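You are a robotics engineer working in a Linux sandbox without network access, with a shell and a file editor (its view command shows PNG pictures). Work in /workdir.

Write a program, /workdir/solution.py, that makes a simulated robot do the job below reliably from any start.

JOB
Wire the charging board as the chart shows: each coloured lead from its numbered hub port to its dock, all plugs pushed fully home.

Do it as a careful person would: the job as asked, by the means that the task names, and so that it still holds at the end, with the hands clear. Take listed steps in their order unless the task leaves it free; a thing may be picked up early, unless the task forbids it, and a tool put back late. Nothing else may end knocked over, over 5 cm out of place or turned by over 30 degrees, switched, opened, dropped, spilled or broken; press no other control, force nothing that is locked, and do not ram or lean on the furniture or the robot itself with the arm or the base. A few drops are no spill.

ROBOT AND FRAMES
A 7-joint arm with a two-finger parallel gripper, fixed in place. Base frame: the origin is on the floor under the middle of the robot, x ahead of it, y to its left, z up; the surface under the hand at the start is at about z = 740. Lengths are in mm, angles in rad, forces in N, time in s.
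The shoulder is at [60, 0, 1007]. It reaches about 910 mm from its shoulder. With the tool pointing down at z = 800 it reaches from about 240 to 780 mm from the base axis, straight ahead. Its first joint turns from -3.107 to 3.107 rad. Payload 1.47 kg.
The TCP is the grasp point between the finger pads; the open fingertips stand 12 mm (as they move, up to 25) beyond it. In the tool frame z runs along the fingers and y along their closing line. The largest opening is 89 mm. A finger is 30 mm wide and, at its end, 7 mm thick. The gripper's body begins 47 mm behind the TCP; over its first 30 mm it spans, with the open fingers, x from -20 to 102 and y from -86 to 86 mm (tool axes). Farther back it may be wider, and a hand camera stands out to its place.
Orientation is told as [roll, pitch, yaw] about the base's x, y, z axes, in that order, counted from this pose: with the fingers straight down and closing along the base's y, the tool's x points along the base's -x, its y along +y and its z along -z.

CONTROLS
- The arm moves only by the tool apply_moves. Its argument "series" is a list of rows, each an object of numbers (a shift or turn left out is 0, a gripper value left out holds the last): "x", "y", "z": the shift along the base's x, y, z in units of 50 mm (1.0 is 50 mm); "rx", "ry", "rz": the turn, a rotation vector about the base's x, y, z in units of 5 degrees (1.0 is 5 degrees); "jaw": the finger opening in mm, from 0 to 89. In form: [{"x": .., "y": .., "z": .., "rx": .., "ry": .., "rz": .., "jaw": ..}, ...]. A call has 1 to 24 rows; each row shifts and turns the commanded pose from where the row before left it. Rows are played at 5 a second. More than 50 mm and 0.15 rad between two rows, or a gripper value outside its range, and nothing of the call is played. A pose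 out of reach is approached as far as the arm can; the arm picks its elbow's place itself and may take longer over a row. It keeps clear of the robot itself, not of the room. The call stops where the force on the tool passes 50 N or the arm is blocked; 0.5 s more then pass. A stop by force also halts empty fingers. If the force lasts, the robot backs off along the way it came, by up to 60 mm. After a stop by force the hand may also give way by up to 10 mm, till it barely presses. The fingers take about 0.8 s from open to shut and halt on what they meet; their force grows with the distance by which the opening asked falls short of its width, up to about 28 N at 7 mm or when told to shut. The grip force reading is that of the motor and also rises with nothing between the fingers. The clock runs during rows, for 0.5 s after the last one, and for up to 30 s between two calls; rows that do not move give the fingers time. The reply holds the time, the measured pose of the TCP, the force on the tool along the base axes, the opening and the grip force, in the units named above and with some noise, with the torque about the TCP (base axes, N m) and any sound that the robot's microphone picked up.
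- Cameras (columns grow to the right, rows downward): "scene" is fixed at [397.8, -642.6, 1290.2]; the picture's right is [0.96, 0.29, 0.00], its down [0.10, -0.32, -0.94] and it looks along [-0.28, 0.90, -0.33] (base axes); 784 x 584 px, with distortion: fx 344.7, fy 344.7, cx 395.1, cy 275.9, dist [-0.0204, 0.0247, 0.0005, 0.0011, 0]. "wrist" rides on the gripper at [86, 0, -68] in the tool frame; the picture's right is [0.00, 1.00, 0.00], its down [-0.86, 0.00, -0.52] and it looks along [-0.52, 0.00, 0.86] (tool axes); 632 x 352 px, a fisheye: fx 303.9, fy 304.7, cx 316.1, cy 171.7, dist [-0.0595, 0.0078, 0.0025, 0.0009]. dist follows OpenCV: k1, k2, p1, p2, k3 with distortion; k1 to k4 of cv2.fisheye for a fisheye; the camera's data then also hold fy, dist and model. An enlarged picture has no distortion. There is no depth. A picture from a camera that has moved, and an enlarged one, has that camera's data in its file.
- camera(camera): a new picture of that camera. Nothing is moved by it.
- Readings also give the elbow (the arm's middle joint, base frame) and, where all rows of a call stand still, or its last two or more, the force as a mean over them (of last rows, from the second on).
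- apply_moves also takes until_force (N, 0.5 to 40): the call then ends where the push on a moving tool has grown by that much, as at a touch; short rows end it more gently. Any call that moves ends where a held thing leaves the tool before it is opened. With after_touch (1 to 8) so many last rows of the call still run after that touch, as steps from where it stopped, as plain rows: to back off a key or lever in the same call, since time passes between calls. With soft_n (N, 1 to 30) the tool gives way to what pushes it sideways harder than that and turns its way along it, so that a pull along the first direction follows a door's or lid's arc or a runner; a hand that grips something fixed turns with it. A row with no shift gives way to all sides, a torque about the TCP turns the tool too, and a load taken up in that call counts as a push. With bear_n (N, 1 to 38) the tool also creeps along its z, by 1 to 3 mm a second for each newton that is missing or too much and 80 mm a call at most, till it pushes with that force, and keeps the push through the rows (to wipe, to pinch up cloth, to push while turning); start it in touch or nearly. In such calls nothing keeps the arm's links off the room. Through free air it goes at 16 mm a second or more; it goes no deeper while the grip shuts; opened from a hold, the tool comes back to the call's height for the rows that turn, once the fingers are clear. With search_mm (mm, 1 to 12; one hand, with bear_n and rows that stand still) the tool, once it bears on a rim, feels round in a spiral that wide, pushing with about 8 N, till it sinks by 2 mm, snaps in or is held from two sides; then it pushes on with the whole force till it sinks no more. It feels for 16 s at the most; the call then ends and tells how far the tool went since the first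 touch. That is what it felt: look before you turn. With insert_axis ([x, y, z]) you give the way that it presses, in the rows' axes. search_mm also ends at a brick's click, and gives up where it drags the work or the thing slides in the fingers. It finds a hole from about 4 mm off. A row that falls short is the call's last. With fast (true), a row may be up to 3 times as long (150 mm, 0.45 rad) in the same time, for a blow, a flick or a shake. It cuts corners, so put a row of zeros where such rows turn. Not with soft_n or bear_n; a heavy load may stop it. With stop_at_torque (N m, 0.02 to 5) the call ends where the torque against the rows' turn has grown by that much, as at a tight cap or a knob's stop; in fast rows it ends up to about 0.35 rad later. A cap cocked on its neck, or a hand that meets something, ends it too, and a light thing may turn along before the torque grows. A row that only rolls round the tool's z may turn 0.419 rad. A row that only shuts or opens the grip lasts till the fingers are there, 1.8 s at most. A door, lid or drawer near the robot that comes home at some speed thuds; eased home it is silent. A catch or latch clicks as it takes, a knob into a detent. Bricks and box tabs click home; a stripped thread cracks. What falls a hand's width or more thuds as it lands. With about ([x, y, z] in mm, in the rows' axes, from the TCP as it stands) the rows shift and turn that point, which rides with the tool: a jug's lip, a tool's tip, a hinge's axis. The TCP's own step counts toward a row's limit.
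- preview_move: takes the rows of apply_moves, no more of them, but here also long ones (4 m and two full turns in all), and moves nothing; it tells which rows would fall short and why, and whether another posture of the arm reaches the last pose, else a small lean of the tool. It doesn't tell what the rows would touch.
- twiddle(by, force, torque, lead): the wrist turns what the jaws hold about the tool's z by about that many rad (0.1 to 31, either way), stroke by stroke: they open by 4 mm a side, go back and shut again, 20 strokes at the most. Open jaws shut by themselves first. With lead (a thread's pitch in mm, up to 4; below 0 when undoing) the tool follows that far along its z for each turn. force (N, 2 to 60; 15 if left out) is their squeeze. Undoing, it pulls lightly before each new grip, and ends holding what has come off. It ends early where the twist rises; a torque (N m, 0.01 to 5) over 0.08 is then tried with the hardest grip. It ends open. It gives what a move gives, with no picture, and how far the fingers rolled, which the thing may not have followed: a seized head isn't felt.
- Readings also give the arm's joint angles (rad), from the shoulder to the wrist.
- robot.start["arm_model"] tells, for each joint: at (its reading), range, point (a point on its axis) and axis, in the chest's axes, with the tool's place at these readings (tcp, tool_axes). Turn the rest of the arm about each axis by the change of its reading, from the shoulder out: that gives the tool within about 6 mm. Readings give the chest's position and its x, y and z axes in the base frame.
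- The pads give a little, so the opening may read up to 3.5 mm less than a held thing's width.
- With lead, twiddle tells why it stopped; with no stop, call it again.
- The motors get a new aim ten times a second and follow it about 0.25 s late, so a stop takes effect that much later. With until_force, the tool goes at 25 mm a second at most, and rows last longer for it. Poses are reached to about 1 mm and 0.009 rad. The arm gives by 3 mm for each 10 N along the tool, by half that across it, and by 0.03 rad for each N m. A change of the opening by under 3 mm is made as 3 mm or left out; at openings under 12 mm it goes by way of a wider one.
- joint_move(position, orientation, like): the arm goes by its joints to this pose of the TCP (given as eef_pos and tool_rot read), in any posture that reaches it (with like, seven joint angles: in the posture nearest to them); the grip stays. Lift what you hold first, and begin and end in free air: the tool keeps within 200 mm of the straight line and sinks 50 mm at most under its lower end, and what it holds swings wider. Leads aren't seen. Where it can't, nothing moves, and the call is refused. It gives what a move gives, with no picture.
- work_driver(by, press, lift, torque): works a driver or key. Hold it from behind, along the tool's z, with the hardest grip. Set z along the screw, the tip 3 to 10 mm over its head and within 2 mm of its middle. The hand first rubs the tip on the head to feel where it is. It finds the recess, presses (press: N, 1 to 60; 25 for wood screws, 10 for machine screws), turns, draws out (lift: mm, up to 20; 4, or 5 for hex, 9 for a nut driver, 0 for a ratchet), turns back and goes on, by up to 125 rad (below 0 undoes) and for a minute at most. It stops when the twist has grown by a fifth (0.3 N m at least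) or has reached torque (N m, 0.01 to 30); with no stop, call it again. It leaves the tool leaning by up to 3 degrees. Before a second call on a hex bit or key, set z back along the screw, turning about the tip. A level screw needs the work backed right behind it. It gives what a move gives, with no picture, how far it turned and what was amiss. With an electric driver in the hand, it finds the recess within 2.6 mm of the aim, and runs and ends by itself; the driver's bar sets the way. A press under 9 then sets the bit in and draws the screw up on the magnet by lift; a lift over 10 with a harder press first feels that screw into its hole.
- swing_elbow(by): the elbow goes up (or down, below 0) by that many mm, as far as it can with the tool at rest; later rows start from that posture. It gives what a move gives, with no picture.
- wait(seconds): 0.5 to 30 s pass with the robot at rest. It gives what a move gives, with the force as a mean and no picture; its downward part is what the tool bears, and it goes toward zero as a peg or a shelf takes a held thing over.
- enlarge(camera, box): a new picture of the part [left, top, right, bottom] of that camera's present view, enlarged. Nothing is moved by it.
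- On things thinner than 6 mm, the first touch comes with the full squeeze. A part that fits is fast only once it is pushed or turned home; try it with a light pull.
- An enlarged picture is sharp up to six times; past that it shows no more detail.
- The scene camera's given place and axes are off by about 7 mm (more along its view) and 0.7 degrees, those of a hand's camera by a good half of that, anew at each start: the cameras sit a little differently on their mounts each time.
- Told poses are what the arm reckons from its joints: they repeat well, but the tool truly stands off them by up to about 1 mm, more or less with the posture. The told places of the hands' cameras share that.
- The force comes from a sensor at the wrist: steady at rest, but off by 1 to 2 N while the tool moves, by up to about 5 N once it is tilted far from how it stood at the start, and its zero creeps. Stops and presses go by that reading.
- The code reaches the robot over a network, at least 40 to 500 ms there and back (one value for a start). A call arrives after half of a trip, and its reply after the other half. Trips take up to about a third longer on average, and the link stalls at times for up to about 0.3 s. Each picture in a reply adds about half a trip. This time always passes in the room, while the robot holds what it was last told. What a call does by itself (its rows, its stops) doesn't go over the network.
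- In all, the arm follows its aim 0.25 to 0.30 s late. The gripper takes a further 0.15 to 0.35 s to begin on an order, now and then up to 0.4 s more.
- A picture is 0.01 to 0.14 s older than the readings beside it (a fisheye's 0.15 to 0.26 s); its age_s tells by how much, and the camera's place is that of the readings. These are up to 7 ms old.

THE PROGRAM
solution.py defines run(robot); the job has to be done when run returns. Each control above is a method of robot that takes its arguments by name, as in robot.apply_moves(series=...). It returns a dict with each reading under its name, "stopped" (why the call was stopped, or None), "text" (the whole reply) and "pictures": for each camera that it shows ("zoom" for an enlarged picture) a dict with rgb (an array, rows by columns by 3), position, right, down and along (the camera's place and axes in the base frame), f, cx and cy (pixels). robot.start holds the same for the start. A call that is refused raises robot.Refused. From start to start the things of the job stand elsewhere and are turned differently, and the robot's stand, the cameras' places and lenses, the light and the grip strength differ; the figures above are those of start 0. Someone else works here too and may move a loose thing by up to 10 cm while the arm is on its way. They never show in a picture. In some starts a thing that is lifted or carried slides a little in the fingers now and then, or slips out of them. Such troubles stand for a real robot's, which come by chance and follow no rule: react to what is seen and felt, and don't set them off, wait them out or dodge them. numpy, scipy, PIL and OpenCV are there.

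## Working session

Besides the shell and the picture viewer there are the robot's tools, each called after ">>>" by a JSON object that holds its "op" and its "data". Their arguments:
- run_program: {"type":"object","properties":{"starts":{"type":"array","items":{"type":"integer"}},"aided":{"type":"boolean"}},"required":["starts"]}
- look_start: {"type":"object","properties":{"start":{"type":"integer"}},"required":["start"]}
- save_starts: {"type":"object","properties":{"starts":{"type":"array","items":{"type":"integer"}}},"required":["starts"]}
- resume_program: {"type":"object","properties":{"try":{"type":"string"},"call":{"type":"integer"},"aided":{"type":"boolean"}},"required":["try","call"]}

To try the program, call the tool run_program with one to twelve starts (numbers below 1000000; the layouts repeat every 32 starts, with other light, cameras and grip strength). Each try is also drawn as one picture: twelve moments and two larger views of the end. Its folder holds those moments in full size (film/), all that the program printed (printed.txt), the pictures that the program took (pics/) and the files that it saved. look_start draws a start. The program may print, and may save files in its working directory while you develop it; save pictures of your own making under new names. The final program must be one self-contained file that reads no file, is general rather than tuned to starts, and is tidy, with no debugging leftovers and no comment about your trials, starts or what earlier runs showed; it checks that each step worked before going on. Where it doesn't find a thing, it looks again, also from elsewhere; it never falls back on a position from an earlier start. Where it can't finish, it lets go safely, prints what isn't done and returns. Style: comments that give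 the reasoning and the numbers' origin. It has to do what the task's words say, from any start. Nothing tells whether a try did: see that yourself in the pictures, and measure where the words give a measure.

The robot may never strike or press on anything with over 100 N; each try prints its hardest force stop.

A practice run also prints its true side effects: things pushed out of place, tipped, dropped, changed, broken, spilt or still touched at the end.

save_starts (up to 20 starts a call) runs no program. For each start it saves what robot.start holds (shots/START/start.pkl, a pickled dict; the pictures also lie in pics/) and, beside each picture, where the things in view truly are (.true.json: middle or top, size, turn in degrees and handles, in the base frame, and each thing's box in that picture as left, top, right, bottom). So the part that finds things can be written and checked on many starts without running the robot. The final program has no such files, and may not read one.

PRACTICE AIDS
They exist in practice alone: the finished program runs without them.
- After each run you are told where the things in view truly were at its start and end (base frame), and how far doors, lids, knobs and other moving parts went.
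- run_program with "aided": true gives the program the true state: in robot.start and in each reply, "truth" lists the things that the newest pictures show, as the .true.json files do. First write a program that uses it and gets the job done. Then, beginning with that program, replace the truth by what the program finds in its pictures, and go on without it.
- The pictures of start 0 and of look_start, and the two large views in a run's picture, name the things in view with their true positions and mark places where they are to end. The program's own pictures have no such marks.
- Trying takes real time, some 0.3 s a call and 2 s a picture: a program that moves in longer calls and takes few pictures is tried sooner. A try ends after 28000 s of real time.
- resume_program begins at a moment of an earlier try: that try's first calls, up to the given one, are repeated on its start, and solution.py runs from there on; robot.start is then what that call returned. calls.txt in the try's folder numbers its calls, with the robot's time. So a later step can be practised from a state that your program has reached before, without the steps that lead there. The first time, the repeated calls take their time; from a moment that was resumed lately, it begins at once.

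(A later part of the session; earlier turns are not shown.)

```bash
cd /workdir; cat dev/src/50_plugs.py dev/src/60_survey.py
```

```text
BODY = 28.0
RELIEF = 10.0
CABLE = 4.0
CABLE_LENGTH = 420.0
MIRRORED = 0.5
PIVOT = 17.0


def cone(front, front_radius, rear, rear_radius):
    angles = np.linspace(0, 2 * np.pi, 16, endpoint=False)
    return np.array([[x, radius * np.cos(a), radius * np.sin(a)]
                     for x, radius in ((front, front_radius), (rear, rear_radius)) for a in angles])


class Kind:
    """The shape of a plug: its coloured body and strain relief, each as a convex set of points."""

    def __init__(self, name, width, height, tip):
        self.name, self.width, self.tip = name, width, tip
        if width == height:
            body = cone(0, width / 2, -BODY, width / 2)
        else:
            corners = np.array(list(product((-1, 1), repeat=3))) * (np.array([BODY, width, height]) / 2 - 1.9)
            rounding = np.array([d for d in product((-1, 0, 1), repeat=3) if any(d)])
            rounding = 1.9 * rounding / np.linalg.norm(rounding, axis=1, keepdims=True)
            body = (corners[:, None] + rounding).reshape(-1, 3) - [BODY / 2, 0, 0]
        self.parts = [body, cone(-BODY, 4.2, -BODY - RELIEF, 2.7)]

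    def resting(self, roll):
        """The height of its axis when it lies on the table, rolled that far."""
        return np.max(self.parts[0] @ attitude(0, 0, roll)[2])


USB_A = Kind("USB-A", 17.0, 10.0, 9.0)
USB_C = Kind("USB-C", 13.0, 10.0, 6.0)
BARREL = Kind("barrel", 11.5, 11.5, 10.0)


class Plug:
    """A plug's pose: the middle of its body's front face and its axes (ahead, left, up)."""

    def __init__(self, colour, kind, front, axes, support=0.0):
        self.colour, self.kind, self.front, self.axes, self.support = colour, kind, front, axes, support
        self.yaw = np.arctan2(axes[1, 0], axes[0, 0])
        self.rise = np.arcsin(axes[2, 0])
        self.roll = np.arctan2(axes[2, 1], axes[2, 2])
        self.on_side = abs(np.sin(self.roll)) > 0.5
        self.middle = self.along(-BODY / 2)
        self.tip = self.along(kind.tip)

    def along(self, x):
        return self.front + x * self.axes[:, 0]

    def placed(self, pos, axes):
        """This pose, given in a frame at pos with those axes, in the outer frame."""
        return Plug(self.colour, self.kind, pos + axes @ self.front, axes @ self.axes, self.support)

    def seen_from(self, pos, axes):
        return self.placed(-pos @ axes, axes.T)

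    def silhouette(self, view):
        mask = np.zeros(view.colours.shape, np.uint8)
        for part in self.kind.parts:
            corners = np.clip(view.project(self.front + part @ self.axes.T), -2000, 2000)
            cv2.fillConvexPoly(mask, cv2.convexHull(np.round(corners * 8).astype(np.int32)), 1, shift=3)
        return mask

    def fitted(self, view, spread, gripped=False):
        """The pose near this one at which the plug's outline lies on the edges of its colour.

        spread tells how far it may differ: along and about its own three axes (mm, rad).
        The result's support is the part of its outline that lies on such edges.
        """
        scale = view.scale(self.middle)
        other = (view.colours != COLOURS[self.colour]) & (view.colours > 0)
        other = cv2.dilate(other.astype(np.uint8), np.ones((5, 5), np.uint8)) > 0
        own = view.colours == COLOURS[self.colour]
        chromas = view.chroma[own & (self.silhouette(view) > 0)]
        if len(chromas) < 20:
            return Plug(self.colour, self.kind, self.front, self.axes)
        edge = rim((own & (view.chroma > MIRRORED * np.median(chromas))).astype(np.uint8)) & ~other

        def pose(x):
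            axes = self.axes @ Rotation.from_rotvec(x[3:] * spread[3:]).as_matrix()
            return self.middle + self.axes @ (x[:3] * spread[:3]) + axes[:, 0] * BODY / 2, axes

        def distances(x, pixels):
            front, axes = pose(x)
            outlines = [view.project(front + part @ axes.T) for part in self.kind.parts]
            return scale * (0.5 + np.min([hull_distance(pixels, outline) for outline in outlines], axis=0))

        def misfit(x, pixels, soft):
            return np.r_[soft * np.arctan(distances(x, pixels) / soft) * 30 / np.sqrt(len(pixels)), x]

        def usable(x, mask):
            pixels = np.argwhere(mask)[:, ::-1]
            if not gripped:
                return pixels
            front, axes = pose(x)
            half = self.kind.width / 2 - 1.2
            between = np.array(list(product((12, -BODY - RELIEF), (-half, half), (0,))))
            return pixels[hull_distance(pixels, view.project(front + between @ axes.T)) < 0]

        x = np.zeros(6)
        for gate, soft in ((6.0, 1.5), (3.0, 0.6), (1.0, 0.15)):
            pixels = usable(x, edge)
            near = pixels[abs(distances(x, pixels)) < gate]
            if len(near) < 20:
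                return Plug(self.colour, self.kind, self.front, self.axes)
            near = near[::len(near) // 300 + 1]
            x = least_squares(misfit, x, args=(near, max(soft, scale / 2)), max_nfev=12).x
        plug = Plug(self.colour, self.kind, *pose(x))
        columns, rows = usable(x, rim(plug.silhouette(view))).T
        away = cv2.distanceTransform((~edge).astype(np.uint8), cv2.DIST_L2, 3)
        plug.support = np.sum(away[rows, columns] < max(0.4 / scale, 1.2)) / max(len(rows), 1)
        return plug


def rim(mask):
    return mask > cv2.erode(mask, np.ones((3, 3), np.uint8))


def hull_distance(pixels, points):
    """How far each pixel lies outside the convex hull of the points (below 0: inside)."""
    corners = points[cv2.convexHull(points.astype(np.float32), returnPoints=False)[:, 0]]
    sides = np.roll(corners, -1, axis=0) - corners
    normals = sides[:, ::-1] * [1, -1] / (np.hypot(*sides.T)[:, None] + 1e-9)
    return (pixels @ normals.T - (corners * normals).sum(1)).max(1)


ON_TABLE = np.array([6.0, 6.0, 1.0, 0.1, 0.05, 0.3])
IN_HAND = np.array([3.0, 3.0, 2.0, 0.005, 0.15, 0.005])
IN_SOCKET = np.array([3.0, 3.0, 0.3, 0.02, 0.02, 0.15])


def merit(plug):
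    """A fit's support, less a toll for poses in which a plug seldom comes to rest."""
    sine, cosine = abs(np.sin(plug.roll)), abs(np.cos(plug.roll))
    sunk = TABLE + plug.kind.resting(plug.roll) - plug.middle[2]
    return plug.support - 0.06 * sine - 0.15 * sine * cosine - 0.03 * max(sunk - 1, 0)


def lying(colour, kind, front, yaw, view):
    """The pose (flat, on its side or aslant) in which such a plug best fits the picture near that place."""
    fits = []
    for roll in np.radians([0] if kind is BARREL else [0, 90, 45, -45]):
        guess = Plug(colour, kind, at_height(front, TABLE + kind.resting(roll)), attitude(yaw, 0, roll))
        fits.append(guess.fitted(view, ON_TABLE))
        if merit(fits[-1]) > 0.9:
            break
    return max(fits, key=merit)


def in_fingers(plug, view):
    """The pose of a plug that was gripped in this pose, and may since have slid or pitched between the pads."""
    def score(fit):
        return fit.support - 0.03 * np.linalg.norm(fit.along(-PIVOT) - plug.along(-PIVOT))

    fits = []
    for slide, pitch in product((0, 5, -5, 10, -10), (0, -0.22, 0.22)):
        axes = plug.axes @ attitude(0, pitch)
        guess = Plug(plug.colour, plug.kind, plug.along(slide - PIVOT) + PIVOT * axes[:, 0], axes)
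        fits.append(guess.fitted(view, IN_HAND, gripped=True))
        if score(fits[-1]) > 0.92:
            break
    return max(fits, key=score)


class End:
    """One end of a lead, and the socket that it belongs in."""

    def __init__(self, lead, kind, u, name):
        self.lead, self.colour, self.kind, self.u, self.name = lead, lead.colour, kind, u, name
        self.home = False
        self.other = None

    def __str__(self):
        return f"{self.colour} plug for {self.name}"

    def seated(self, board):
        return Plug(self.colour, self.kind, board.socket(self.u), attitude(board.yaw))


class Lead:
    """A lead's two ends, hub end first, and how the work on it has gone."""

    def __init__(self, port, colour, dock):
        self.colour = colour
        self.ends = (End(self, USB_A, PORTS[port], f"port {port}"),
                     End(self, USB_C if abs(DOCKS[dock]) < 200 else BARREL, DOCKS[dock], f"the {dock}"))
        self.ends[0].other, self.ends[1].other = self.ends[::-1]
        self.steps = self.troubles = self.peels = 0
        self.tipped = []


GRIP = 21.0
GAP = 1.5


class Grasp:
    """Where the fingers come down on the table, their heading and their opening."""

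    def __init__(self, point, yaw, opening):
        self.point, self.yaw, self.opening = at_height(point, TABLE), yaw, opening

    def area(self, alongs, sides):
        return grid(self.point, heading(self.yaw), np.array(alongs), heading(self.yaw + np.pi / 2), np.array(sides))

    def tcp(self, tilt):
        """The TCP's place when the fingertips touch the table."""
        return self.point + UP * 15 * abs(np.sin(tilt)) + attitude(self.yaw, tilt)[:, 2] * FINGERTIP


def grasp_of(plug):
    return Grasp(plug.along(-GRIP), plug.yaw, plug.kind.width + 10)


class Survey:
    """A map of the leads on the table before the board, at 1 mm a pixel."""

    US = span(-500, 500, 1)
    NS = span(-330, 10, 1)
    STATIONS = (-270, 0, 270)

    def __init__(self, views, board, ends, failed, dice):
        self.board, self.failed, self.dice = board, failed, dice
        self.views = views #DEV
        self.points = grid(board.point(0, 0, TABLE + 4), board.u, self.US, board.n, self.NS)
        self.edge = self.table_edge(views[1])
        self.seated = {}
        for end in ends:
            plug = end.seated(board).fitted(views[self.station(end.u)], IN_SOCKET)
            if plug.support > (0.35 if end.home else 0.6):
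                self.seated[end] = plug
        maps = [view.sample(self.points, view.colours, cv2.INTER_NEAREST) for view in views]
        self.colours = np.choose(self.station(self.US), maps)
        self.colours[self.NS > -1] = 0
        self.plugs = {}
        for colour in COLOURS:
            loose = [end for end in ends if end.colour == colour and end not in self.seated]
            if loose:
                self.assign(loose, [plug for view, u in zip(views, self.STATIONS) for plug in self.spot(view, u, loose)])

    def shows_home(self, end):
        plug = self.seated.get(end)
        return plug is not None and self.board.local(plug.front)[1] > -GAP and abs(wrap(plug.yaw - self.board.yaw)) < 0.13

    def station(self, u):
        return np.argmin([abs(u - station) for station in self.STATIONS], axis=0)

    def table_edge(self, view):
        _, saturation, value = hsv(view.sample(self.points[:, abs(self.US) < 150]))
        grey = ((saturation < 0.22) & (value > 0.6 * np.median(value))).mean(axis=1) > 0.5
        return self.NS[np.argmax(np.cumsum(0.5 - grey))]

    def cells(self, points):
        """Row and column of the map for each point."""
        u, n, _ = np.moveaxis(self.board.local(points), -1, 0)
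        return (np.clip(np.round(n - self.NS[0]).astype(int), 0, len(self.NS) - 1),
                np.clip(np.round(u - self.US[0]).astype(int), 0, len(self.US) - 1))

    def spot(self, view, station, loose):
        """Plugs of a lead in one view: thick places of its colour, tried with a template and then fitted."""
        colour = loose[0].colour
        colours = view.colours.copy()
        for plug in self.seated.values():
            colours[cv2.dilate(plug.silhouette(view), np.ones((7, 7), np.uint8)) > 0] = 9
        colours = view.sample(self.points, colours, cv2.INTER_NEAREST)
        own = (colours == COLOURS[colour]).astype(np.float32)
        cover = np.maximum(own, 0.4 * (colours > 0))
        thick = (cv2.blur(own, (9, 9)) > 0.7) & (abs(self.US - station) < 160 + abs(self.US) // 4) & (self.NS[:, None] < 0)
        middles = self.points[::2, ::2][thick[::2, ::2]]
        if not len(middles):
            return []
        inside = list(product(range(-12, 13, 3), (-4, 0, 4))) + list(product(range(-27, -14, 2), (-1, 1)))
        outside = (list(product((17, 19), (-4, -2, 0, 2, 4))) + list(product((-25, -22, -19), (-8, -6, 6, 8)))
                   + list(product((-10, -3, 3, 10), (-12, 12))))
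        yaws = np.radians(np.arange(0, 360, 7.5))
        scores = np.zeros((len(yaws), len(middles)))
        for score, yaw in zip(scores, yaws):
            for offsets, seen, weight in ((inside, cover, 1.0), (outside, own, -0.7)):
                score += weight * seen[self.cells(middles[:, None] + offsets @ attitude(yaw)[:, :2].T)].mean(axis=1)
        found = []
        while scores.max() > 0.6 and len(found) < 5 * len(loose):
            i, j = np.unravel_index(scores.argmax(), scores.shape)
            front = middles[j] + heading(yaws[i]) * BODY / 2
            found += [lying(colour, end.kind, front, yaws[i], view) for end in loose]
            scores[np.ix_(np.cos(yaws - yaws[i]) > 0, np.linalg.norm(middles - middles[j], axis=1) < 14)] = 0
        return found

    def assign(self, loose, found):
        """Give a lead's loose ends the best fits that are not one and the same plug."""
        def score(choice):
            plugs = [plug for plug in choice if plug is not None]
            if len(plugs) == 2 and np.all(abs((plugs[0].middle - plugs[1].middle) @ attitude(plugs[0].yaw)) < (26, 9, 20)):
                return -1.0
            return sum(merit(plug) - 0.45 for plug in plugs)

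        options = [[None] + [plug for plug in found if plug.kind is end.kind] for end in loose]
        self.plugs.update({end: plug for end, plug in zip(loose, max(product(*options), key=score)) if plug is not None})

    def pieces(self, colour):
        """The map with a number for each unbroken piece of that colour, specks left out."""
        _, labels, stats, _ = cv2.connectedComponentsWithStats((self.colours == COLOURS[colour]).astype(np.uint8))
        return labels * (stats[labels, cv2.CC_STAT_AREA] > 30)

    def cuts(self, cells, colour):
        """Whether what lies on these cells crosses over a lead, which then shows in pieces that end there."""
        near = cv2.dilate(cells.astype(np.uint8), np.ones((7, 7), np.uint8)) > 0
        return len(set(self.pieces(colour)[near]) - {0}) > 1

    def lies_on(self, lead, other):
        return lead is not other and self.cuts(self.colours == COLOURS[lead.colour], other.colour)

    def free_part(self, end):
        """The cells and the path of a lead from this plug to where it first passes under another."""
        path, pieces = self.trace(self.plugs[end]), self.pieces(end.colour)
        labels = pieces[self.cells(path)]
        own = labels[1:9].max()
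        return (pieces == own) & (pieces > 0), path[:np.flatnonzero(labels == own)[-1] + 1]

    def trace(self, plug):
        """Points 4 mm apart, from a plug's front along its cable for as long as that can be followed."""
        own = np.maximum(self.colours == COLOURS[plug.colour], 0.6 * (self.colours > 0))
        own = cv2.GaussianBlur(own, (0, 0), 1.2)
        path = [at_height(plug.along(-x), TABLE) for x in span(0, BODY + 8, 4)]
        yaw, turns = plug.yaw + np.pi, span(-0.6, 0.6, 0.06)
        while len(path) < (CABLE_LENGTH + BODY) / 4:
            ways = np.array([heading(yaw + turn) for turn in turns])
            scores = own[self.cells(path[-1] + ways[:, None] * span(3, 13, 2)[:, None])].mean(axis=1) - 0.3 * turns ** 2
            if scores.max() < 0.35:
                break
            yaw += turns[scores.argmax()]
            path.append(path[-1] + 4 * heading(yaw))

    def reachable(self, grasp):
        """Whether the hand gets there past the board, the things on it and the seated plugs."""
        half = grasp.opening / 2
        knuckles = self.board.local(grasp.area((-15, 15), (-half - 52, half + 52)))
        body = self.board.local(grasp.area((-103, 55), (-86, 86)))
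        u, n, _ = self.board.local(grasp.area((-17, 0, 17), span(-half - 34, half + 34, 4))).T
        return (knuckles[..., 1].max() < -3 and body[..., 1].max() < 36 + 40 * abs(np.sin(2 * (grasp.yaw - self.board.yaw)))
                and self.board.local(grasp.point)[1] > self.edge + 4 and radius(grasp.point) < 700
                and not any(np.any((abs(u - end.u) < 11) & (n > -48)) for end in self.seated))

    def open_to(self, grasp, colour, width):
        """Whether the fingers would come down on the bare table, with one plug or cable of that width between them."""
        if any(np.linalg.norm(grasp.point - point) < 10 for point in self.failed) or not self.reachable(grasp):
            return False
        sides = span(-grasp.opening / 2 - 8, grasp.opening / 2 + 8, 1)
        seen = self.colours[self.cells(grasp.area(span(-17, 17, 1), sides))]
        own = (seen == COLOURS[colour]) & (abs(sides) < grasp.opening / 2 - 1)[:, None]
        strands = np.sum(own[1:] > own[:-1], axis=0)
        return np.sum((seen > 0) & ~own) < 8 and np.sum((strands > 1) & (width == CABLE) | (own.sum(axis=0) > 1.25 * width + 3)) < 8

    def can_grip(self, end):
        return end in self.plugs and self.open_to(grasp_of(self.plugs[end]), end.colour, end.kind.width)

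    def pinch_at(self, point, yaw, width, colour):
        """The narrowest free grasp on a lead that runs through the point along yaw, or None."""
        yaw += np.pi * (np.cos(yaw - bearing(point)) > 0)
        ways = product((10, 18, 28), (0, 0.3, -0.3, 0.55, -0.55), (0, np.pi))
        grasps = (Grasp(point, yaw + twist + flip, width + gap) for gap, twist, flip in ways)
        return next((grasp for grasp in grasps if self.open_to(grasp, colour, width)), None)

    def pinches(self, end, path):
        """Free grasps along the path from a plug, each with the path up to it."""
        for i in range(len(path) - 4):
            chord = path[max(i - 4, 0)] - path[i + 4]
            grasp = self.pinch_at(path[i], np.arctan2(chord[1], chord[0]), end.kind.width if i < 13 else CABLE, end.colour)
            if grasp is not None:
                yield grasp, path[:i + 1]

    def any_pinch(self, colour):
        """A free grasp anywhere on a lead."""
        own = self.points[self.colours == COLOURS[colour]]
        for point in self.dice.permutation(own)[:80]:
            near = own[np.linalg.norm(own - point, axis=1) < 12]
            way = np.linalg.svd(near - near.mean(axis=0), full_matrices=False)[2][0]
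            grasp = self.pinch_at(near.mean(axis=0), np.arctan2(way[1], way[0]), CABLE, colour)
            if grasp is not None and all(np.linalg.norm(point - plug.front) > 130 for plug in self.seated.values() if plug.colour == colour):
                return grasp
        raise Trouble(f"no free place to take hold of the {colour} lead is to be seen")

    def room(self, gone):
        """For each cell, how far it is from the board, the table's edge and the leads, but for what is gone."""
        room = cv2.distanceTransform(((self.colours == 0) | gone).astype(np.uint8), cv2.DIST_L2, 3)
        return np.minimum(room, np.minimum(-55 - self.NS, self.NS - self.edge)[:, None])

    def places(self, margin, away=90):
        """Points of the table, 10 mm apart, that the arm reaches with ease."""
        places = self.points[::10, ::10].reshape(-1, 3) - 4 * UP
        u, n, _ = self.board.local(places).T
        return places[(abs(u) < 450) & (n < -away) & (n > self.edge + margin) & (radius(places) < 650)]

    def tether(self, end, places):
        """How far places are from where the lead's other end is held, if it is."""
        return np.linalg.norm(places - self.board.point(end.other.u, -40, TABLE), axis=-1) * (end.other in self.seated)

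    def fenced(self, start, places, colour):
        """For each place, whether another lead that is plugged in lies across the way there."""
        wired = np.isin(self.colours, [COLOURS[end.colour] for end in self.seated if end.colour != colour])
        wired = cv2.dilate(wired.astype(np.uint8), np.ones((17, 17), np.uint8))
        return wired[self.cells(start + (places - start) * span(0, 1, 0.04)[:, None, None])].any(axis=0)

    def free_place(self, end, near):
        """A place with room to put this plug down and take it again."""
        places = self.places(60, 135)
        room = self.room(self.colours == COLOURS[end.colour])[self.cells(places)]
        distance = np.linalg.norm(places - at_height(near, TABLE), axis=1)
        return places[np.argmax(np.minimum(room, 45) - 0.12 * distance - np.maximum(self.tether(end, places) - 330, 0))]

    def landing(self, end):
        """Where the lead's other plug is to lie once this end is plugged in."""
        places = self.places(70, 125)
        room = self.room(self.colours == COLOURS[end.colour])[self.cells(places)]
        chord = np.linalg.norm(places - self.board.point(end.u, -40, TABLE), axis=1)
        onward = np.linalg.norm(places - self.board.point(end.other.u, -150, TABLE), axis=1)
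        scores = (np.minimum(room, 70) - 0.5 * np.maximum(chord - 330, 0) - 0.25 * np.maximum(250 - chord, 0)
                  - 0.02 * onward + self.dice.normal(0, 1, len(places)))
        log('  landing', self.board.local(places[scores.argmax()]), f'room {room[scores.argmax()]:.0f} chord {chord[scores.argmax()]:.0f}') #DEV
        return places[scores.argmax()]

    def plan_pull(self, ends):
        """An end, a pinch near it and a place to draw that to, such that the plug comes to lie in the clear."""
        places, own = self.places(60), self.colours == COLOURS[ends[0].colour]
        plans = []
        for end in filter(self.plugs.get, ends):
            trace = self.trace(self.plugs[end])[:60]
            for grasp, path in list(self.pinches(end, trace))[::3]:
                stretch = cv2.polylines(np.zeros_like(self.colours), [np.array(self.cells(path)[::-1], np.int32).T], False, 1, 40)
                room = self.room(own & (stretch > 0))
                way = places - grasp.point
                distance = np.linalg.norm(way, axis=1) + 1e-6
                plug, length = grasp_of(self.plugs[end]).point, max(4.0 * len(path) - GRIP, 0)
                trailing = places + (plug - places) * np.minimum(length / (np.linalg.norm(plug - places, axis=1)[:, None] + 1e-6), 1)
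                stiff = np.exp(-(length / 90) ** 2)
                ends_at = stiff * (plug + way) + (1 - stiff) * trailing
                along = way @ (trace[len(path) + 2] - path[-1]) / (12 * distance)
                scores = (np.minimum(room[self.cells(ends_at)], 50) + 0.3 * np.minimum(room[self.cells(places)], 25)
                          - 0.04 * distance - 0.2 * np.maximum(distance - 220, 0) - 100 * (distance < 65)
                          - 0.04 * length - 0.5 * max(length - 90, 0) * (end.other in self.seated)
                          - 30 * self.fenced(grasp.point, places, end.colour) + 15 * np.minimum(along - 0.3, 0)
                          - np.maximum(self.tether(end, places) + length - CABLE_LENGTH + 70, 0)
                          + self.dice.normal(0, 1.5, len(places)))
                place = places[scores.argmax()]
                x, y, _ = place - self.board.point(end.other.u, -150, TABLE)
                turn = np.clip(wrap(np.arctan2(y, x) - self.plugs[end].yaw), -1.2, 1.2) * (length < 30 and end.other in self.seated)
                plans.append((scores.max(), end, grasp, place, turn))
        if plans:
            return max(plans, key=lambda plan: plan[0])[1:]
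        grasp = self.any_pinch(ends[0].colour)
        scores = (np.minimum(self.room(own)[self.cells(places)], 50) / 2 - 0.2 * abs(np.linalg.norm(places - grasp.point, axis=1) - 120)
                  - np.maximum(self.tether(ends[0], places) - self.tether(ends[0], grasp.point), 0)
                  - 30 * self.fenced(grasp.point, places, ends[0].colour))
        return ends[0], grasp, places[np.argmax(scores + self.dice.normal(0, 3, len(places)))], 0.0

    def plan_peel(self, ends):
        """One of these ends, a pinch near it, and the place and turn that swing its free part off the other leads."""
        plans = []
        for end in ends:
            cells, path = self.free_part(end)
            grasp, held = next(self.pinches(end, path[:36]), (None, path))
            room = self.room(cells)
            wanted = np.minimum(np.arange(len(path))[::-1] - 4.0, 20)
            wanted[:8] = 30
            for hinge, turn in product(range(len(held) + 6, len(path), 2), span(-1, 1, 0.05)):
                swung = np.r_[path[hinge] + (path[:hinge] - path[hinge]) @ attitude(turn).T, path[hinge:]]
                clear = np.min(room[self.cells(swung)][wanted > 0] / wanted[wanted > 0])
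                place = swung[len(held) - 1]
                if clear > 0.3 and self.board.local(swung[0])[1] > self.edge + 50 and self.reachable(Grasp(place, grasp.yaw + turn, grasp.opening)):
                    cost = np.linalg.norm(place - grasp.point) / 500 + 5 * abs(turn) / (hinge - len(held))
                    plans.append((min(clear, 0.8) - cost, end, grasp, place, turn))
        return max(plans, key=lambda plan: plan[0])[1:] if plans else None
```

```bash
cd /workdir; cat dev/src/70_job.py
```

```text
TILT = 0.14
HOIST_TILT = 0.7
HANG = 490.0


class Job:
    def __init__(self, hand, board, wiring):
        self.hand, self.board = hand, board
        self.leads = [Lead(port, colour, dock) for port, (colour, dock) in wiring.items()]
        self.ends = [end for lead in self.leads for end in lead.ends]
        self.dice = np.random.default_rng(0)
        self.failed = []
        self.seen = None
        self.end = self.grasp = None
        self.on_top = None

    def work(self):
        aside = np.zeros(3)
        for _ in range(80):
            lead = self.grasp = None
            try:
                self.survey(aside)
                lead = self.choose()
                dev_survey(self, self.seen, [lead.colour] if lead else []) #DEV
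                if lead is None:
                    return
                lead.steps += 1
                self.advance(lead)
                aside = np.zeros(3)
            except Trouble as trouble:
                print(trouble)
                log('TROUBLE', trouble) #DEV
                if lead is not None:
                    lead.troubles += 1
                if self.grasp is not None:
                    self.failed.append(self.grasp.point)
                self.let_go()
                aside = self.dice.uniform(-1, 1, 3) * [40, 20, 20]

    def loose(self, lead):
        return [end for end in lead.ends if end not in self.seen.seated]

    def pins(self, lead, other):
        """Whether a wholly loose lead lies across another that has yet to be moved."""
        return len(self.loose(lead)) == 2 and bool(self.loose(other)) and self.seen.lies_on(lead, other)

    def hooked(self, lead):
        """The loose leads that pass both over and under this one."""
        return [other for other in self.leads if self.pins(lead, other) and self.pins(other, lead)]

    def choose(self):
        """The lead to go on with, or None: the first of the order in which the leads hinder each other least."""
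        def hindrance(first, later):
            left, right = sorted(end.u for end in first.ends)
            plugs = [self.board.local(self.seen.plugs[end].middle) for end in later.ends if end in self.seen.plugs]
            covered = sum((n + 270) / 100 * np.clip(1 - max(left - u, u - right) / 100, 0.05, 1) for u, n, _ in plugs)
            return (covered + 5 * (later is self.on_top) + 10 * (2 - len(self.loose(later))) + 30 * self.pins(later, first)
                    + 5 * len(self.hooked(later)) + 100 * (first.steps // 10))

        left = [lead for lead in self.leads if lead.steps + lead.troubles < 26 and not all(end.home for end in lead.ends)]
        costs = {pair: hindrance(*pair) for pair in permutations(left, 2)}
        return min(permutations(left), key=lambda order: sum(map(costs.get, combinations(order, 2))))[0] if left else None

    def advance(self, lead):
        """Take the next step with a lead."""
        seen, loose = self.seen, self.loose(lead)
        for end in lead.ends:
            if end in seen.seated and not end.home:
                return self.press_again(end)
        for other in self.hooked(lead):
            return self.unhook(lead, other)
        self.plug_in(loose[::-1 if lead.troubles % 4 > 1 else 1], hoisting=len(loose) == 2 and self.on_top is not lead)

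    def unhook(self, lead, other):
        """Two leads lie hooked into each other: lay an end aside that is on top, or else plug it in."""
        seen = self.seen
        ends = [end for one, two in ((lead, other), (other, lead)) for end in one.ends
                if end in seen.plugs and seen.cuts(seen.free_part(end)[0], two.colour)]
        plan = seen.plan_peel(ends) if lead.peels + other.peels < 3 else None
        if plan is not None:
            log('peel', plan[0], plan[3]) #DEV
            lead.peels += 1
            return self.pull(*plan)
        ends.sort(key=lambda end: np.linalg.norm(seen.free_part(end)[1][-1] - self.board.socket(end.u)) - 4 * len(seen.free_part(end)[1]))
        log('anchor', *ends) #DEV
        self.plug_in(ends[:1] or lead.ends, hoisting=False)

    def plug_in(self, ends, hoisting):
        """Plug in one of these ends of a lead, or first bring one to lie so that it can be taken."""
        free = list(filter(self.seen.can_grip, ends))
        if not free:
            return self.pull(*self.seen.plan_pull(ends))
        end, plug = self.examine(min(free, key=lambda end: self.seen.plugs[end].on_side))
        self.close_on(grasp_of(plug), TILT)
        if 9 < self.hand.width < 21 and abs(self.hand.width - end.kind.width) > 0.8:
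            return self.tip_over(end, plug)
        held = self.gripped(plug)
        self.guarded(self.hand.pos + 40 * UP)
        if hoisting:
            self.hoist(end)
        else:
            self.carry(end)
        self.connect(end, held)

    def survey(self, aside):
        """Map the leads; a plug that has snapped in is doubted only after a second look."""
        for _ in range(2):
            self.seen = Survey(self.look_over(aside), self.board, self.ends, self.failed, self.dice)
            doubted = [end for end in self.ends if end.home and not self.seen.shows_home(end)]
            if not doubted:
                return
            log('doubted', *doubted) #DEV
        for end in doubted:
            end.home = False

    def look_over(self, aside):
        hand, board = self.hand, self.board
        self.back_off()
        u = board.local(hand.pos)[0]
        hand.move(board.point(np.clip(u, -270, 270), -180, TABLE + 340), settle=0)
        views = {}
        for station in sorted(Survey.STATIONS, reverse=bool(u > 0)):
            lookout = board.point(*(aside + [station, -180, TABLE + 340]))
            yaw = hand.unwound(lookout, board.yaw + np.pi)
            if not views:
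                hand.swing(lookout, yaw, -0.31)
            if not hand.move(lookout, yaw, -0.31, jaw=89, settle=4):
                raise Trouble("the arm does not get to its lookout")
            views[station] = hand.zoom(board.point(station, -150, TABLE), 230)
        return [views[u] for u in Survey.STATIONS]

    def back_off(self):
        """Straight up from among the leads, then away from the things on the board."""
        hand = self.hand
        u, n, z = self.board.local(hand.pos)
        if z < TABLE + 95:
            hand.move(at_height(hand.pos, TABLE + 95), step=12, settle=0)
        if n > -130:
            hand.move(self.board.point(u, -140, max(z, TABLE + 130)), settle=0)

    def upright(self):
        """Get out of an awkward posture, if there is room for it."""
        hand = self.hand
        _, n, z = self.board.local(hand.pos)
        if z > TABLE + 150 and n < -110 or z > TABLE + 330:
            hand.swing(hand.pos, hand.yaw, hand.tilt)

    def socket_yaw(self, end):
        return self.hand.unwound(self.board.socket(end.u), self.board.yaw)

    def hover(self, end, grasp, tilt, height=70):
        hand = self.hand
        self.end, self.grasp = end, grasp
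        above = grasp.tcp(tilt) + height * UP
        yaw = hand.unwound(above, grasp.yaw)
        u, n, _ = self.board.local(above)
        high = self.board.point(np.clip(u, -350, 350), min(n, -170), TABLE + 260)
        hand.swing(high, yaw + bearing(high) - bearing(above), tilt)
        if not hand.move(above, yaw, tilt, jaw=grasp.opening, step=25, settle=2):
            raise Trouble("the arm does not get over the lead")

    def close_on(self, grasp, tilt):
        """Feel for the table and shut the fingers just above it."""
        hand = self.hand
        low = grasp.tcp(tilt)
        if hand.pos[2] > low[2] + 50:
            hand.move(low + 50 * UP, hand.nearest(grasp.yaw), tilt, jaw=grasp.opening, settle=0)
        if hand.move(low + 6 * UP, hand.nearest(grasp.yaw), tilt, step=5, until_force=2.5):
            hand.move(low - 4 * UP, hand.nearest(grasp.yaw), tilt, step=1.5, until_force=2.5)
        height = hand.pos[2] - low[2]
        log('  touch', f'{height:.1f}', (hand.pos - low) @ hand.axes) #DEV
        if height > 2.2:
            raise Trouble(f"the fingers met something {height:.0f} mm above the table")
        hand.shift(UP, settle=1)
        hand.set_jaw(0, 5)
        log('  grip', hand.width, hand.reply['finger_force']) #DEV
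        if hand.width < 1.5:
            raise Trouble("the fingers shut on nothing")

    def guarded(self, pos, yaw=None, tilt=None, **options):
        """Move with a lead in hand; stop before a snag could draw a seated plug."""
        hand = self.hand
        width, stopped_at = hand.width, None
        while True:
            arrived = hand.move(pos, yaw, tilt, step=20, until_force=4, **options)
            if hand.width < max(width / 2, 1.5):
                raise Trouble("the lead slipped out of the fingers")
            if arrived:
                return
            log('  stop', self.board.local(hand.pos), hand.force, hand.width, (hand.reply["stopped"] or "")[:70]) #DEV
            if stopped_at is not None and np.linalg.norm(hand.pos - stopped_at) < 40:
                raise Trouble("the move with the lead is held up")
            stopped_at = hand.pos
            if not hand.reply["stopped"]:
                self.upright()

    def set_down(self, play=9):
        hand = self.hand
        hand.move(at_height(hand.pos, TABLE + FINGERTIP + 2 + 15 * abs(hand.tilt)), step=5, until_force=2.5)
        hand.set_jaw(hand.width + play)

    def seek_room(self):
        """Bring what the fingers hold over a free place on the table."""
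        hand, board = self.hand, self.board
        u, n, z = board.local(hand.pos)
        self.upright()
        hand.move(board.point(u, min(n, -110), max(z, TABLE + 90)), step=10, until_force=6)
        place = self.seen.free_place(self.end, board.point(u - np.sign(u) * max(z - TABLE - 250, 0), n, z))
        hand.move(place + 90 * UP, hand.limited(place, hand.yaw), TILT, step=20, until_force=6)

    def let_go(self):
        """Lay down what the fingers hold, and get clear."""
        hand = self.hand
        if hand.shut and hand.width > 1.5:
            if hand.pos[2] > TABLE + FINGERTIP + 12:
                self.seek_room()
            self.set_down()
        elif hand.shut:
            hand.set_jaw(14)
        self.back_off()

    def regrip(self, held):
        """Let a plug that has slid lie down between the loosened fingers, and take it anew."""
        hand = self.hand
        log('  regrip') #DEV
        self.seek_room()
        self.set_down(play=4)
        front = hand.pos + hand.axes @ [np.clip(held.front[0], GRIP - 10, GRIP + 10), 0, -FINGERTIP]
        plug = Plug(held.colour, held.kind, at_height(front, TABLE + held.kind.resting(0)), attitude(hand.yaw))
        self.close_on(grasp_of(plug), TILT)
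        held = self.gripped(plug)
        self.guarded(hand.pos + 60 * UP)
        return held

    def pull(self, end, grasp, place, turn):
        """Pinch a lead, lift it over its neighbours and put it down at place."""
        hand = self.hand
        log('pull', self.board.local(grasp.point), f'{np.degrees(wrap(grasp.yaw - self.board.yaw)):.0f} {grasp.opening:.0f}', self.board.local(place)) #DEV
        self.hover(end, grasp, 0.0)
        view = hand.zoom(grasp.point, 40)
        dump('h', view, self.board) #DEV
        between = view.sample(grasp.area(span(-12, 12, 1), span(-0.5, 0.5, 0.04) * grasp.opening) + 3 * UP, view.colours, cv2.INTER_NEAREST)
        own = between == COLOURS[end.colour]
        log('  between', own.any(axis=0).mean(), np.mean((between > 0) & ~own)) #DEV
        if own.any(axis=0).mean() < 0.3 or np.mean((between > 0) & ~own) > 0.05:
            raise Trouble(f"the {end.colour} lead is not where it was seen")
        self.close_on(grasp, 0.0)
        if hand.width > USB_A.width + 3:
            raise Trouble("the fingers hold more than one plug")
        lift = 25 + np.linalg.norm(place - grasp.point) / 15
        self.guarded(hand.pos + lift * UP)
        self.guarded(at_height(place, hand.pos[2]), hand.limited(place, hand.yaw + turn))
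        self.set_down()

    def examine(self, end):
        """Hover over a plug and find anew from close by which end it is and how it lies."""
        log('connect', end) #DEV
        rough = self.seen.plugs[end]
        self.hover(end, grasp_of(rough), TILT)
        view = self.hand.zoom(rough.middle, 40)
        dump('h', view, self.board) #DEV
        fits = {end: lying(end.colour, end.kind, rough.front, rough.yaw, view) for end in self.loose(end.lead)}
        self.end = max(fits, key=lambda end: merit(fits[end]))
        plug = fits[self.end]
        log('  hover', plug.kind.name, f'{plug.support:.2f}', self.board.local(plug.middle), plug.middle - rough.middle, np.degrees([plug.rise, plug.roll])) #DEV
        if plug.support < 0.55:
            raise Trouble(f"the {end} is not where it was seen")
        return self.end, plug

    def tip_over(self, end, plug):
        """Roll a plug that does not lie flat past its balance, and let it fall."""
        hand, board, tried = self.hand, self.board, end.lead.tipped
        lean = plug.roll % np.pi - np.pi / 2
        roll = -tried[-1] if len(tried) % 2 and not 0.35 < abs(lean) < 1.2 else 0.8 if lean > 0.14 else -0.8
        near = hand.pos
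        if tried and len(tried) % 2 == 0:
            across = np.sign(end.other.u - board.local(near)[0])
            near = board.point(end.other.u + across * self.dice.uniform(80, 250), -190, TABLE)
        tried.append(roll)
        tips = self.seen.free_place(end, near) + 18 * UP
        lift = 30 + np.linalg.norm(tips - hand.pos) / 3

        def awkwardness(yaw):
            wrist = tips + 350 * attitude(yaw, 0, roll)[:, 2]
            return max(board.local(wrist)[1] + 90, radius(wrist) - 680, 0) + 10 * abs(yaw - hand.yaw)

        yaw = min(bearing(tips) - np.pi + span(-2.1, 2.1, 0.1), key=awkwardness)
        log('  tip over', roll, board.local(tips), f'{yaw - hand.yaw:.1f}') #DEV
        self.guarded(hand.pos + 30 * UP)
        self.guarded((hand.pos + tips) / 2 + lift * UP, (hand.yaw + yaw) / 2, 0.0)
        self.guarded(tips + (FINGERTIP + 15) * UP, yaw)
        self.guarded(tips + attitude(yaw, 0, roll)[:, 2] * FINGERTIP, roll=roll)
        hand.set_jaw(hand.width + 14)
        hand.move(hand.pos + 50 * hand.axes[:, 2], roll=roll, step=10)

    def hoist(self, end):
        """Lift the lead till it hangs free, and lay it down on top of the others on the way to the socket."""
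        hand, board = self.hand, self.board
        side = np.sign(bearing(board.socket(end.u)) - np.pi - self.socket_yaw(end))

        def over(spot, height):
            yaw = bearing(spot) - np.pi - side * hand.EASY_TURN
            return spot + 40 * heading(yaw) + height * UP, yaw

        places = self.seen.places(80, 165)
        start = places[np.argmin(np.linalg.norm(places - hand.pos, axis=1) + 10 * np.maximum(radius(places) - 550, 0))]
        self.guarded(start + 200 * UP, hand.carried(start))
        self.guarded(start + 380 * UP)
        hand.swing(hand.pos, over(start, 0)[1], TILT)
        self.guarded(*over(start, 400), 0.4)
        self.guarded(*over(start, HANG + 55), HOIST_TILT)
        self.on_top = end.lead
        landing = self.seen.landing(end)
        yaw = over(landing, 0)[1]
        ahead = heading(yaw + np.clip(wrap(board.yaw - yaw), -0.45, 0.45))
        self.guarded(*over(landing - 30 * ahead, HANG + 55), HOIST_TILT)
        self.guarded(*over(landing - 30 * ahead, HANG), HOIST_TILT)
        self.guarded(*over(landing + 70 * ahead, HANG - 70), HOIST_TILT)
        lane = board.point(end.u, -190, TABLE)
        height = HANG - 70 - np.linalg.norm(landing + 70 * ahead - lane)
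        self.guarded(*over(lane, max(height, 150)), 0.3)

    def carry(self, end):
        """Take a plug over the other leads to the front of its socket, with slack in its own."""
        hand, board = self.hand, self.board
        lane = board.point(end.u, -140, TABLE)
        far = abs(hand.carried(lane) - self.socket_yaw(end)) > 1.6 or end.other.home and np.linalg.norm(lane - hand.pos) > 200
        anchor = board.point(end.other.u, -40, TABLE)
        u, n, _ = board.local(anchor + (hand.pos - anchor) * 300 / max(self.seen.tether(end, hand.pos), 300))
        for place in (board.point(u, min(n, -140), TABLE + (200 if far else 110)), lane + (170 if far else 110) * UP):
            self.guarded(place, hand.carried(place))
        if far:
            hand.swing(hand.pos, self.socket_yaw(end), TILT)
        else:
            self.guarded(hand.pos, hand.limited(lane, self.socket_yaw(end)))

    def gripped(self, plug):
        hand = self.hand
        if abs(hand.width - plug.kind.width) > 0.8:
            raise Trouble(f"the grip on the {plug.colour} plug reads {hand.width} mm")
        held = plug.seen_from(hand.pos, hand.axes)
        return Plug(plug.colour, plug.kind, held.front * [1, 0, 1], attitude(0, held.rise))

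    def press_again(self, end):
        """Take hold of a plug that is in its socket, but askew or not fully home, and push it in straight."""
        hand, plug = self.hand, self.seen.seated[end]
        log('press again', end, self.board.local(plug.front)) #DEV
        grasp, height = grasp_of(plug), SOCKET_Z - TABLE - 5
        grasp.yaw = self.board.yaw
        self.hover(end, grasp, TILT, height + 40)
        if not hand.move(grasp.tcp(TILT) + height * UP, step=5, settle=3, until_force=4):
            raise Trouble(f"the fingers do not get round the {end}")
        zero = hand.force
        hand.set_jaw(0, 5)
        held = self.gripped(plug)
        socket = self.board.socket(end.u)
        hand.shift(-self.offset(held, socket)[0] * self.board.u, 3, settle=1)
        self.push(end, held, socket, zero)
        hand.set_jaw(end.kind.width + 9)
        end.home = True

    def connect(self, end, gripped):
        """Bring the gripped plug before its socket and push it home."""
        hand, board = self.hand, self.board
        self.approach(end, gripped)
        held, aims = gripped, [(0, 0), (0, 0), (0, 1), (0, -1), (1, 0), (-1, 0)]
        for _ in range(len(aims)):
            held, target, ray = self.sight(end, gripped, held)
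            if has_slid(held):
                gripped = held = self.regrip(held)
                self.approach(end, held)
                continue
            across, up = aims.pop(0)
            target = target + ray * self.feel_face(held, target) + across * board.u + up * UP
            self.set_tip(held, target - 5 * board.n, step=4)
            self.set_tip(held, target - 3 * board.n)
            self.set_tip(held, target - 1.5 * board.n, settle=3)
            if self.push(end, held, target, hand.force):
                hand.set_jaw(end.kind.width + 9)
                end.home = True
                self.failed.clear()
                return
            hand.shift(-12 * board.n, 4, settle=1)
        raise Trouble(f"the {end} does not go in")

    def approach(self, end, held):
        socket, inward = self.board.socket(end.u), self.board.n
        self.guarded(self.place_for(held, socket - 60 * inward + 40 * UP), self.socket_yaw(end), tilt_for(held))
        self.guarded(self.place_for(held, socket - 25 * inward + 25 * UP))
        self.guarded(self.place_for(held, socket - 16 * inward))

    def place_for(self, held, tip):
        """The TCP's place that puts the held plug's tip there, square to the board."""
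        return tip - attitude(self.board.yaw, tilt_for(held)) @ held.tip

    def set_tip(self, held, tip, **options):
        return self.hand.move(self.place_for(held, tip), self.hand.nearest(self.board.yaw), tilt_for(held), **options)

    def sight(self, end, gripped, held):
        """From one picture: how the plug sits in the hand, where its socket is, and the line of sight."""
        hand, board = self.hand, self.board
        socket = board.socket(end.u)
        for lower in (1, 3, 5, 2):
            short = 10 * board.n + lower * UP
            self.set_tip(held, socket - short, step=5, settle=3, until_force=4)
            view = hand.zoom(socket - 25 * board.n, 30)
            dump('s', view, board) #DEV
            plug = in_fingers(gripped.placed(hand.pos, hand.axes), view)
            before = held #DEV
            held = plug.seen_from(hand.pos, hand.axes)
            seen = find_socket(view, board, end.u, 4)
            log('  sight', f'{plug.support:.2f}', held.tip, held.tip - before.tip, f'{np.degrees(plug.rise):.1f}', None if seen is None else board.local(seen) - [end.u, 0, SOCKET_Z], hand.width, np.round(hand.reply['joint angles'], 1)) #DEV
            if has_slid(held):
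                return held, None, None
            if seen is not None and np.linalg.norm(plug.tip + short - seen) < 3:
                return held, seen, (seen - view.centre) / ((seen - view.centre) @ board.n)
        raise Trouble(f"the socket for the {end} is not to be seen")

    def offset(self, held, target):
        """The tip's place from target, along the board's axes."""
        tip = held.placed(self.hand.pos, self.hand.axes).tip
        return self.board.local(tip) - self.board.local(target)

    def feel_face(self, held, target):
        """How much farther than reckoned the tip goes till it touches the face above the socket."""
        hand, board = self.hand, self.board
        self.set_tip(held, target + 8 * UP - 6 * board.n, step=4)
        self.set_tip(held, target + 8 * UP - 4 * board.n, settle=3)
        zero = hand.force #DEV
        hand.shift(11 * board.n, 22, until_force=2.5)
        hand.shift(1.5 * board.n, settle=2)
        deeper = self.offset(held, target)[1]
        log('  face', self.offset(held, target), f'{(hand.force - zero) @ board.n:.1f}') #DEV
        hand.shift(-6 * board.n, 2)
        if deeper > 6:
            raise Trouble("the tip did not meet the face where it should")
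        return deeper

    def push(self, end, held, target, zero):
        hand, board = self.hand, self.board
        axes = np.array([board.u, board.n, UP])
        hand.heard = ""
        trace = [self.offset(held, target)] #DEV
        for _ in range(24):
            side, push, lift = axes @ (hand.force - zero) * [1, -1, 1]
            depth = self.offset(held, target)[1]
            trace.append(f"{depth:.1f}/{push:.0f}" + '*' * ('snap' in hand.heard)) #DEV
            if "snap" in hand.heard and push > 15 or push > 38 or push > 14 and depth < 1.0 or depth > end.kind.tip + 3:
                break
            hand.shift(np.array([0.3 * side, 2.2 if push > 2 else 1.2, 0.3 * lift + 0.4 * (push > 2)]) @ axes, settle=1)
        for _ in range(4):
            side, push, lift = axes @ (hand.force - zero)
            if max(abs(side), abs(push), abs(lift)) < 2:
                break
            hand.shift(np.array([0.3 * side, 0.45 * push + 0.17 * lift, 0.3 * lift + 0.17 * push]) @ axes, 2, settle=1)
        log('  push', *trace, 'end', self.offset(held, target), axes @ (hand.force - zero)) #DEV
        return "snap" in hand.heard


def tilt_for(held):
    """The hand's tilt that levels the held plug, as far as the hand's body stays off the docks."""
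    return np.clip(-held.rise, 0.05, 0.3)


def has_slid(held):
    """Whether a plug no longer sits in the fingers so that it could be pushed home."""
    return held.support < 0.6 or abs(held.rise + tilt_for(held)) > 0.08 or not 17 < held.front[0] < 32


def run(robot):
    hand = Hand(robot)
    board = locate_board(hand)
    log('mount', hand.mount[:3], hand.mount[3:] * 100, board.origin, np.degrees(board.yaw)) #DEV
    wiring = {1: ("blue", "face brush"), 2: ("orange", "toothbrush"), 3: ("green", "flosser"), 4: ("red", "lash curler")}
    job = Job(hand, board, wiring)
    job.work()
    print('rounds', ROUND[0], 'left', [str(e) for e in job.ends if not e.home]) #DEV
```

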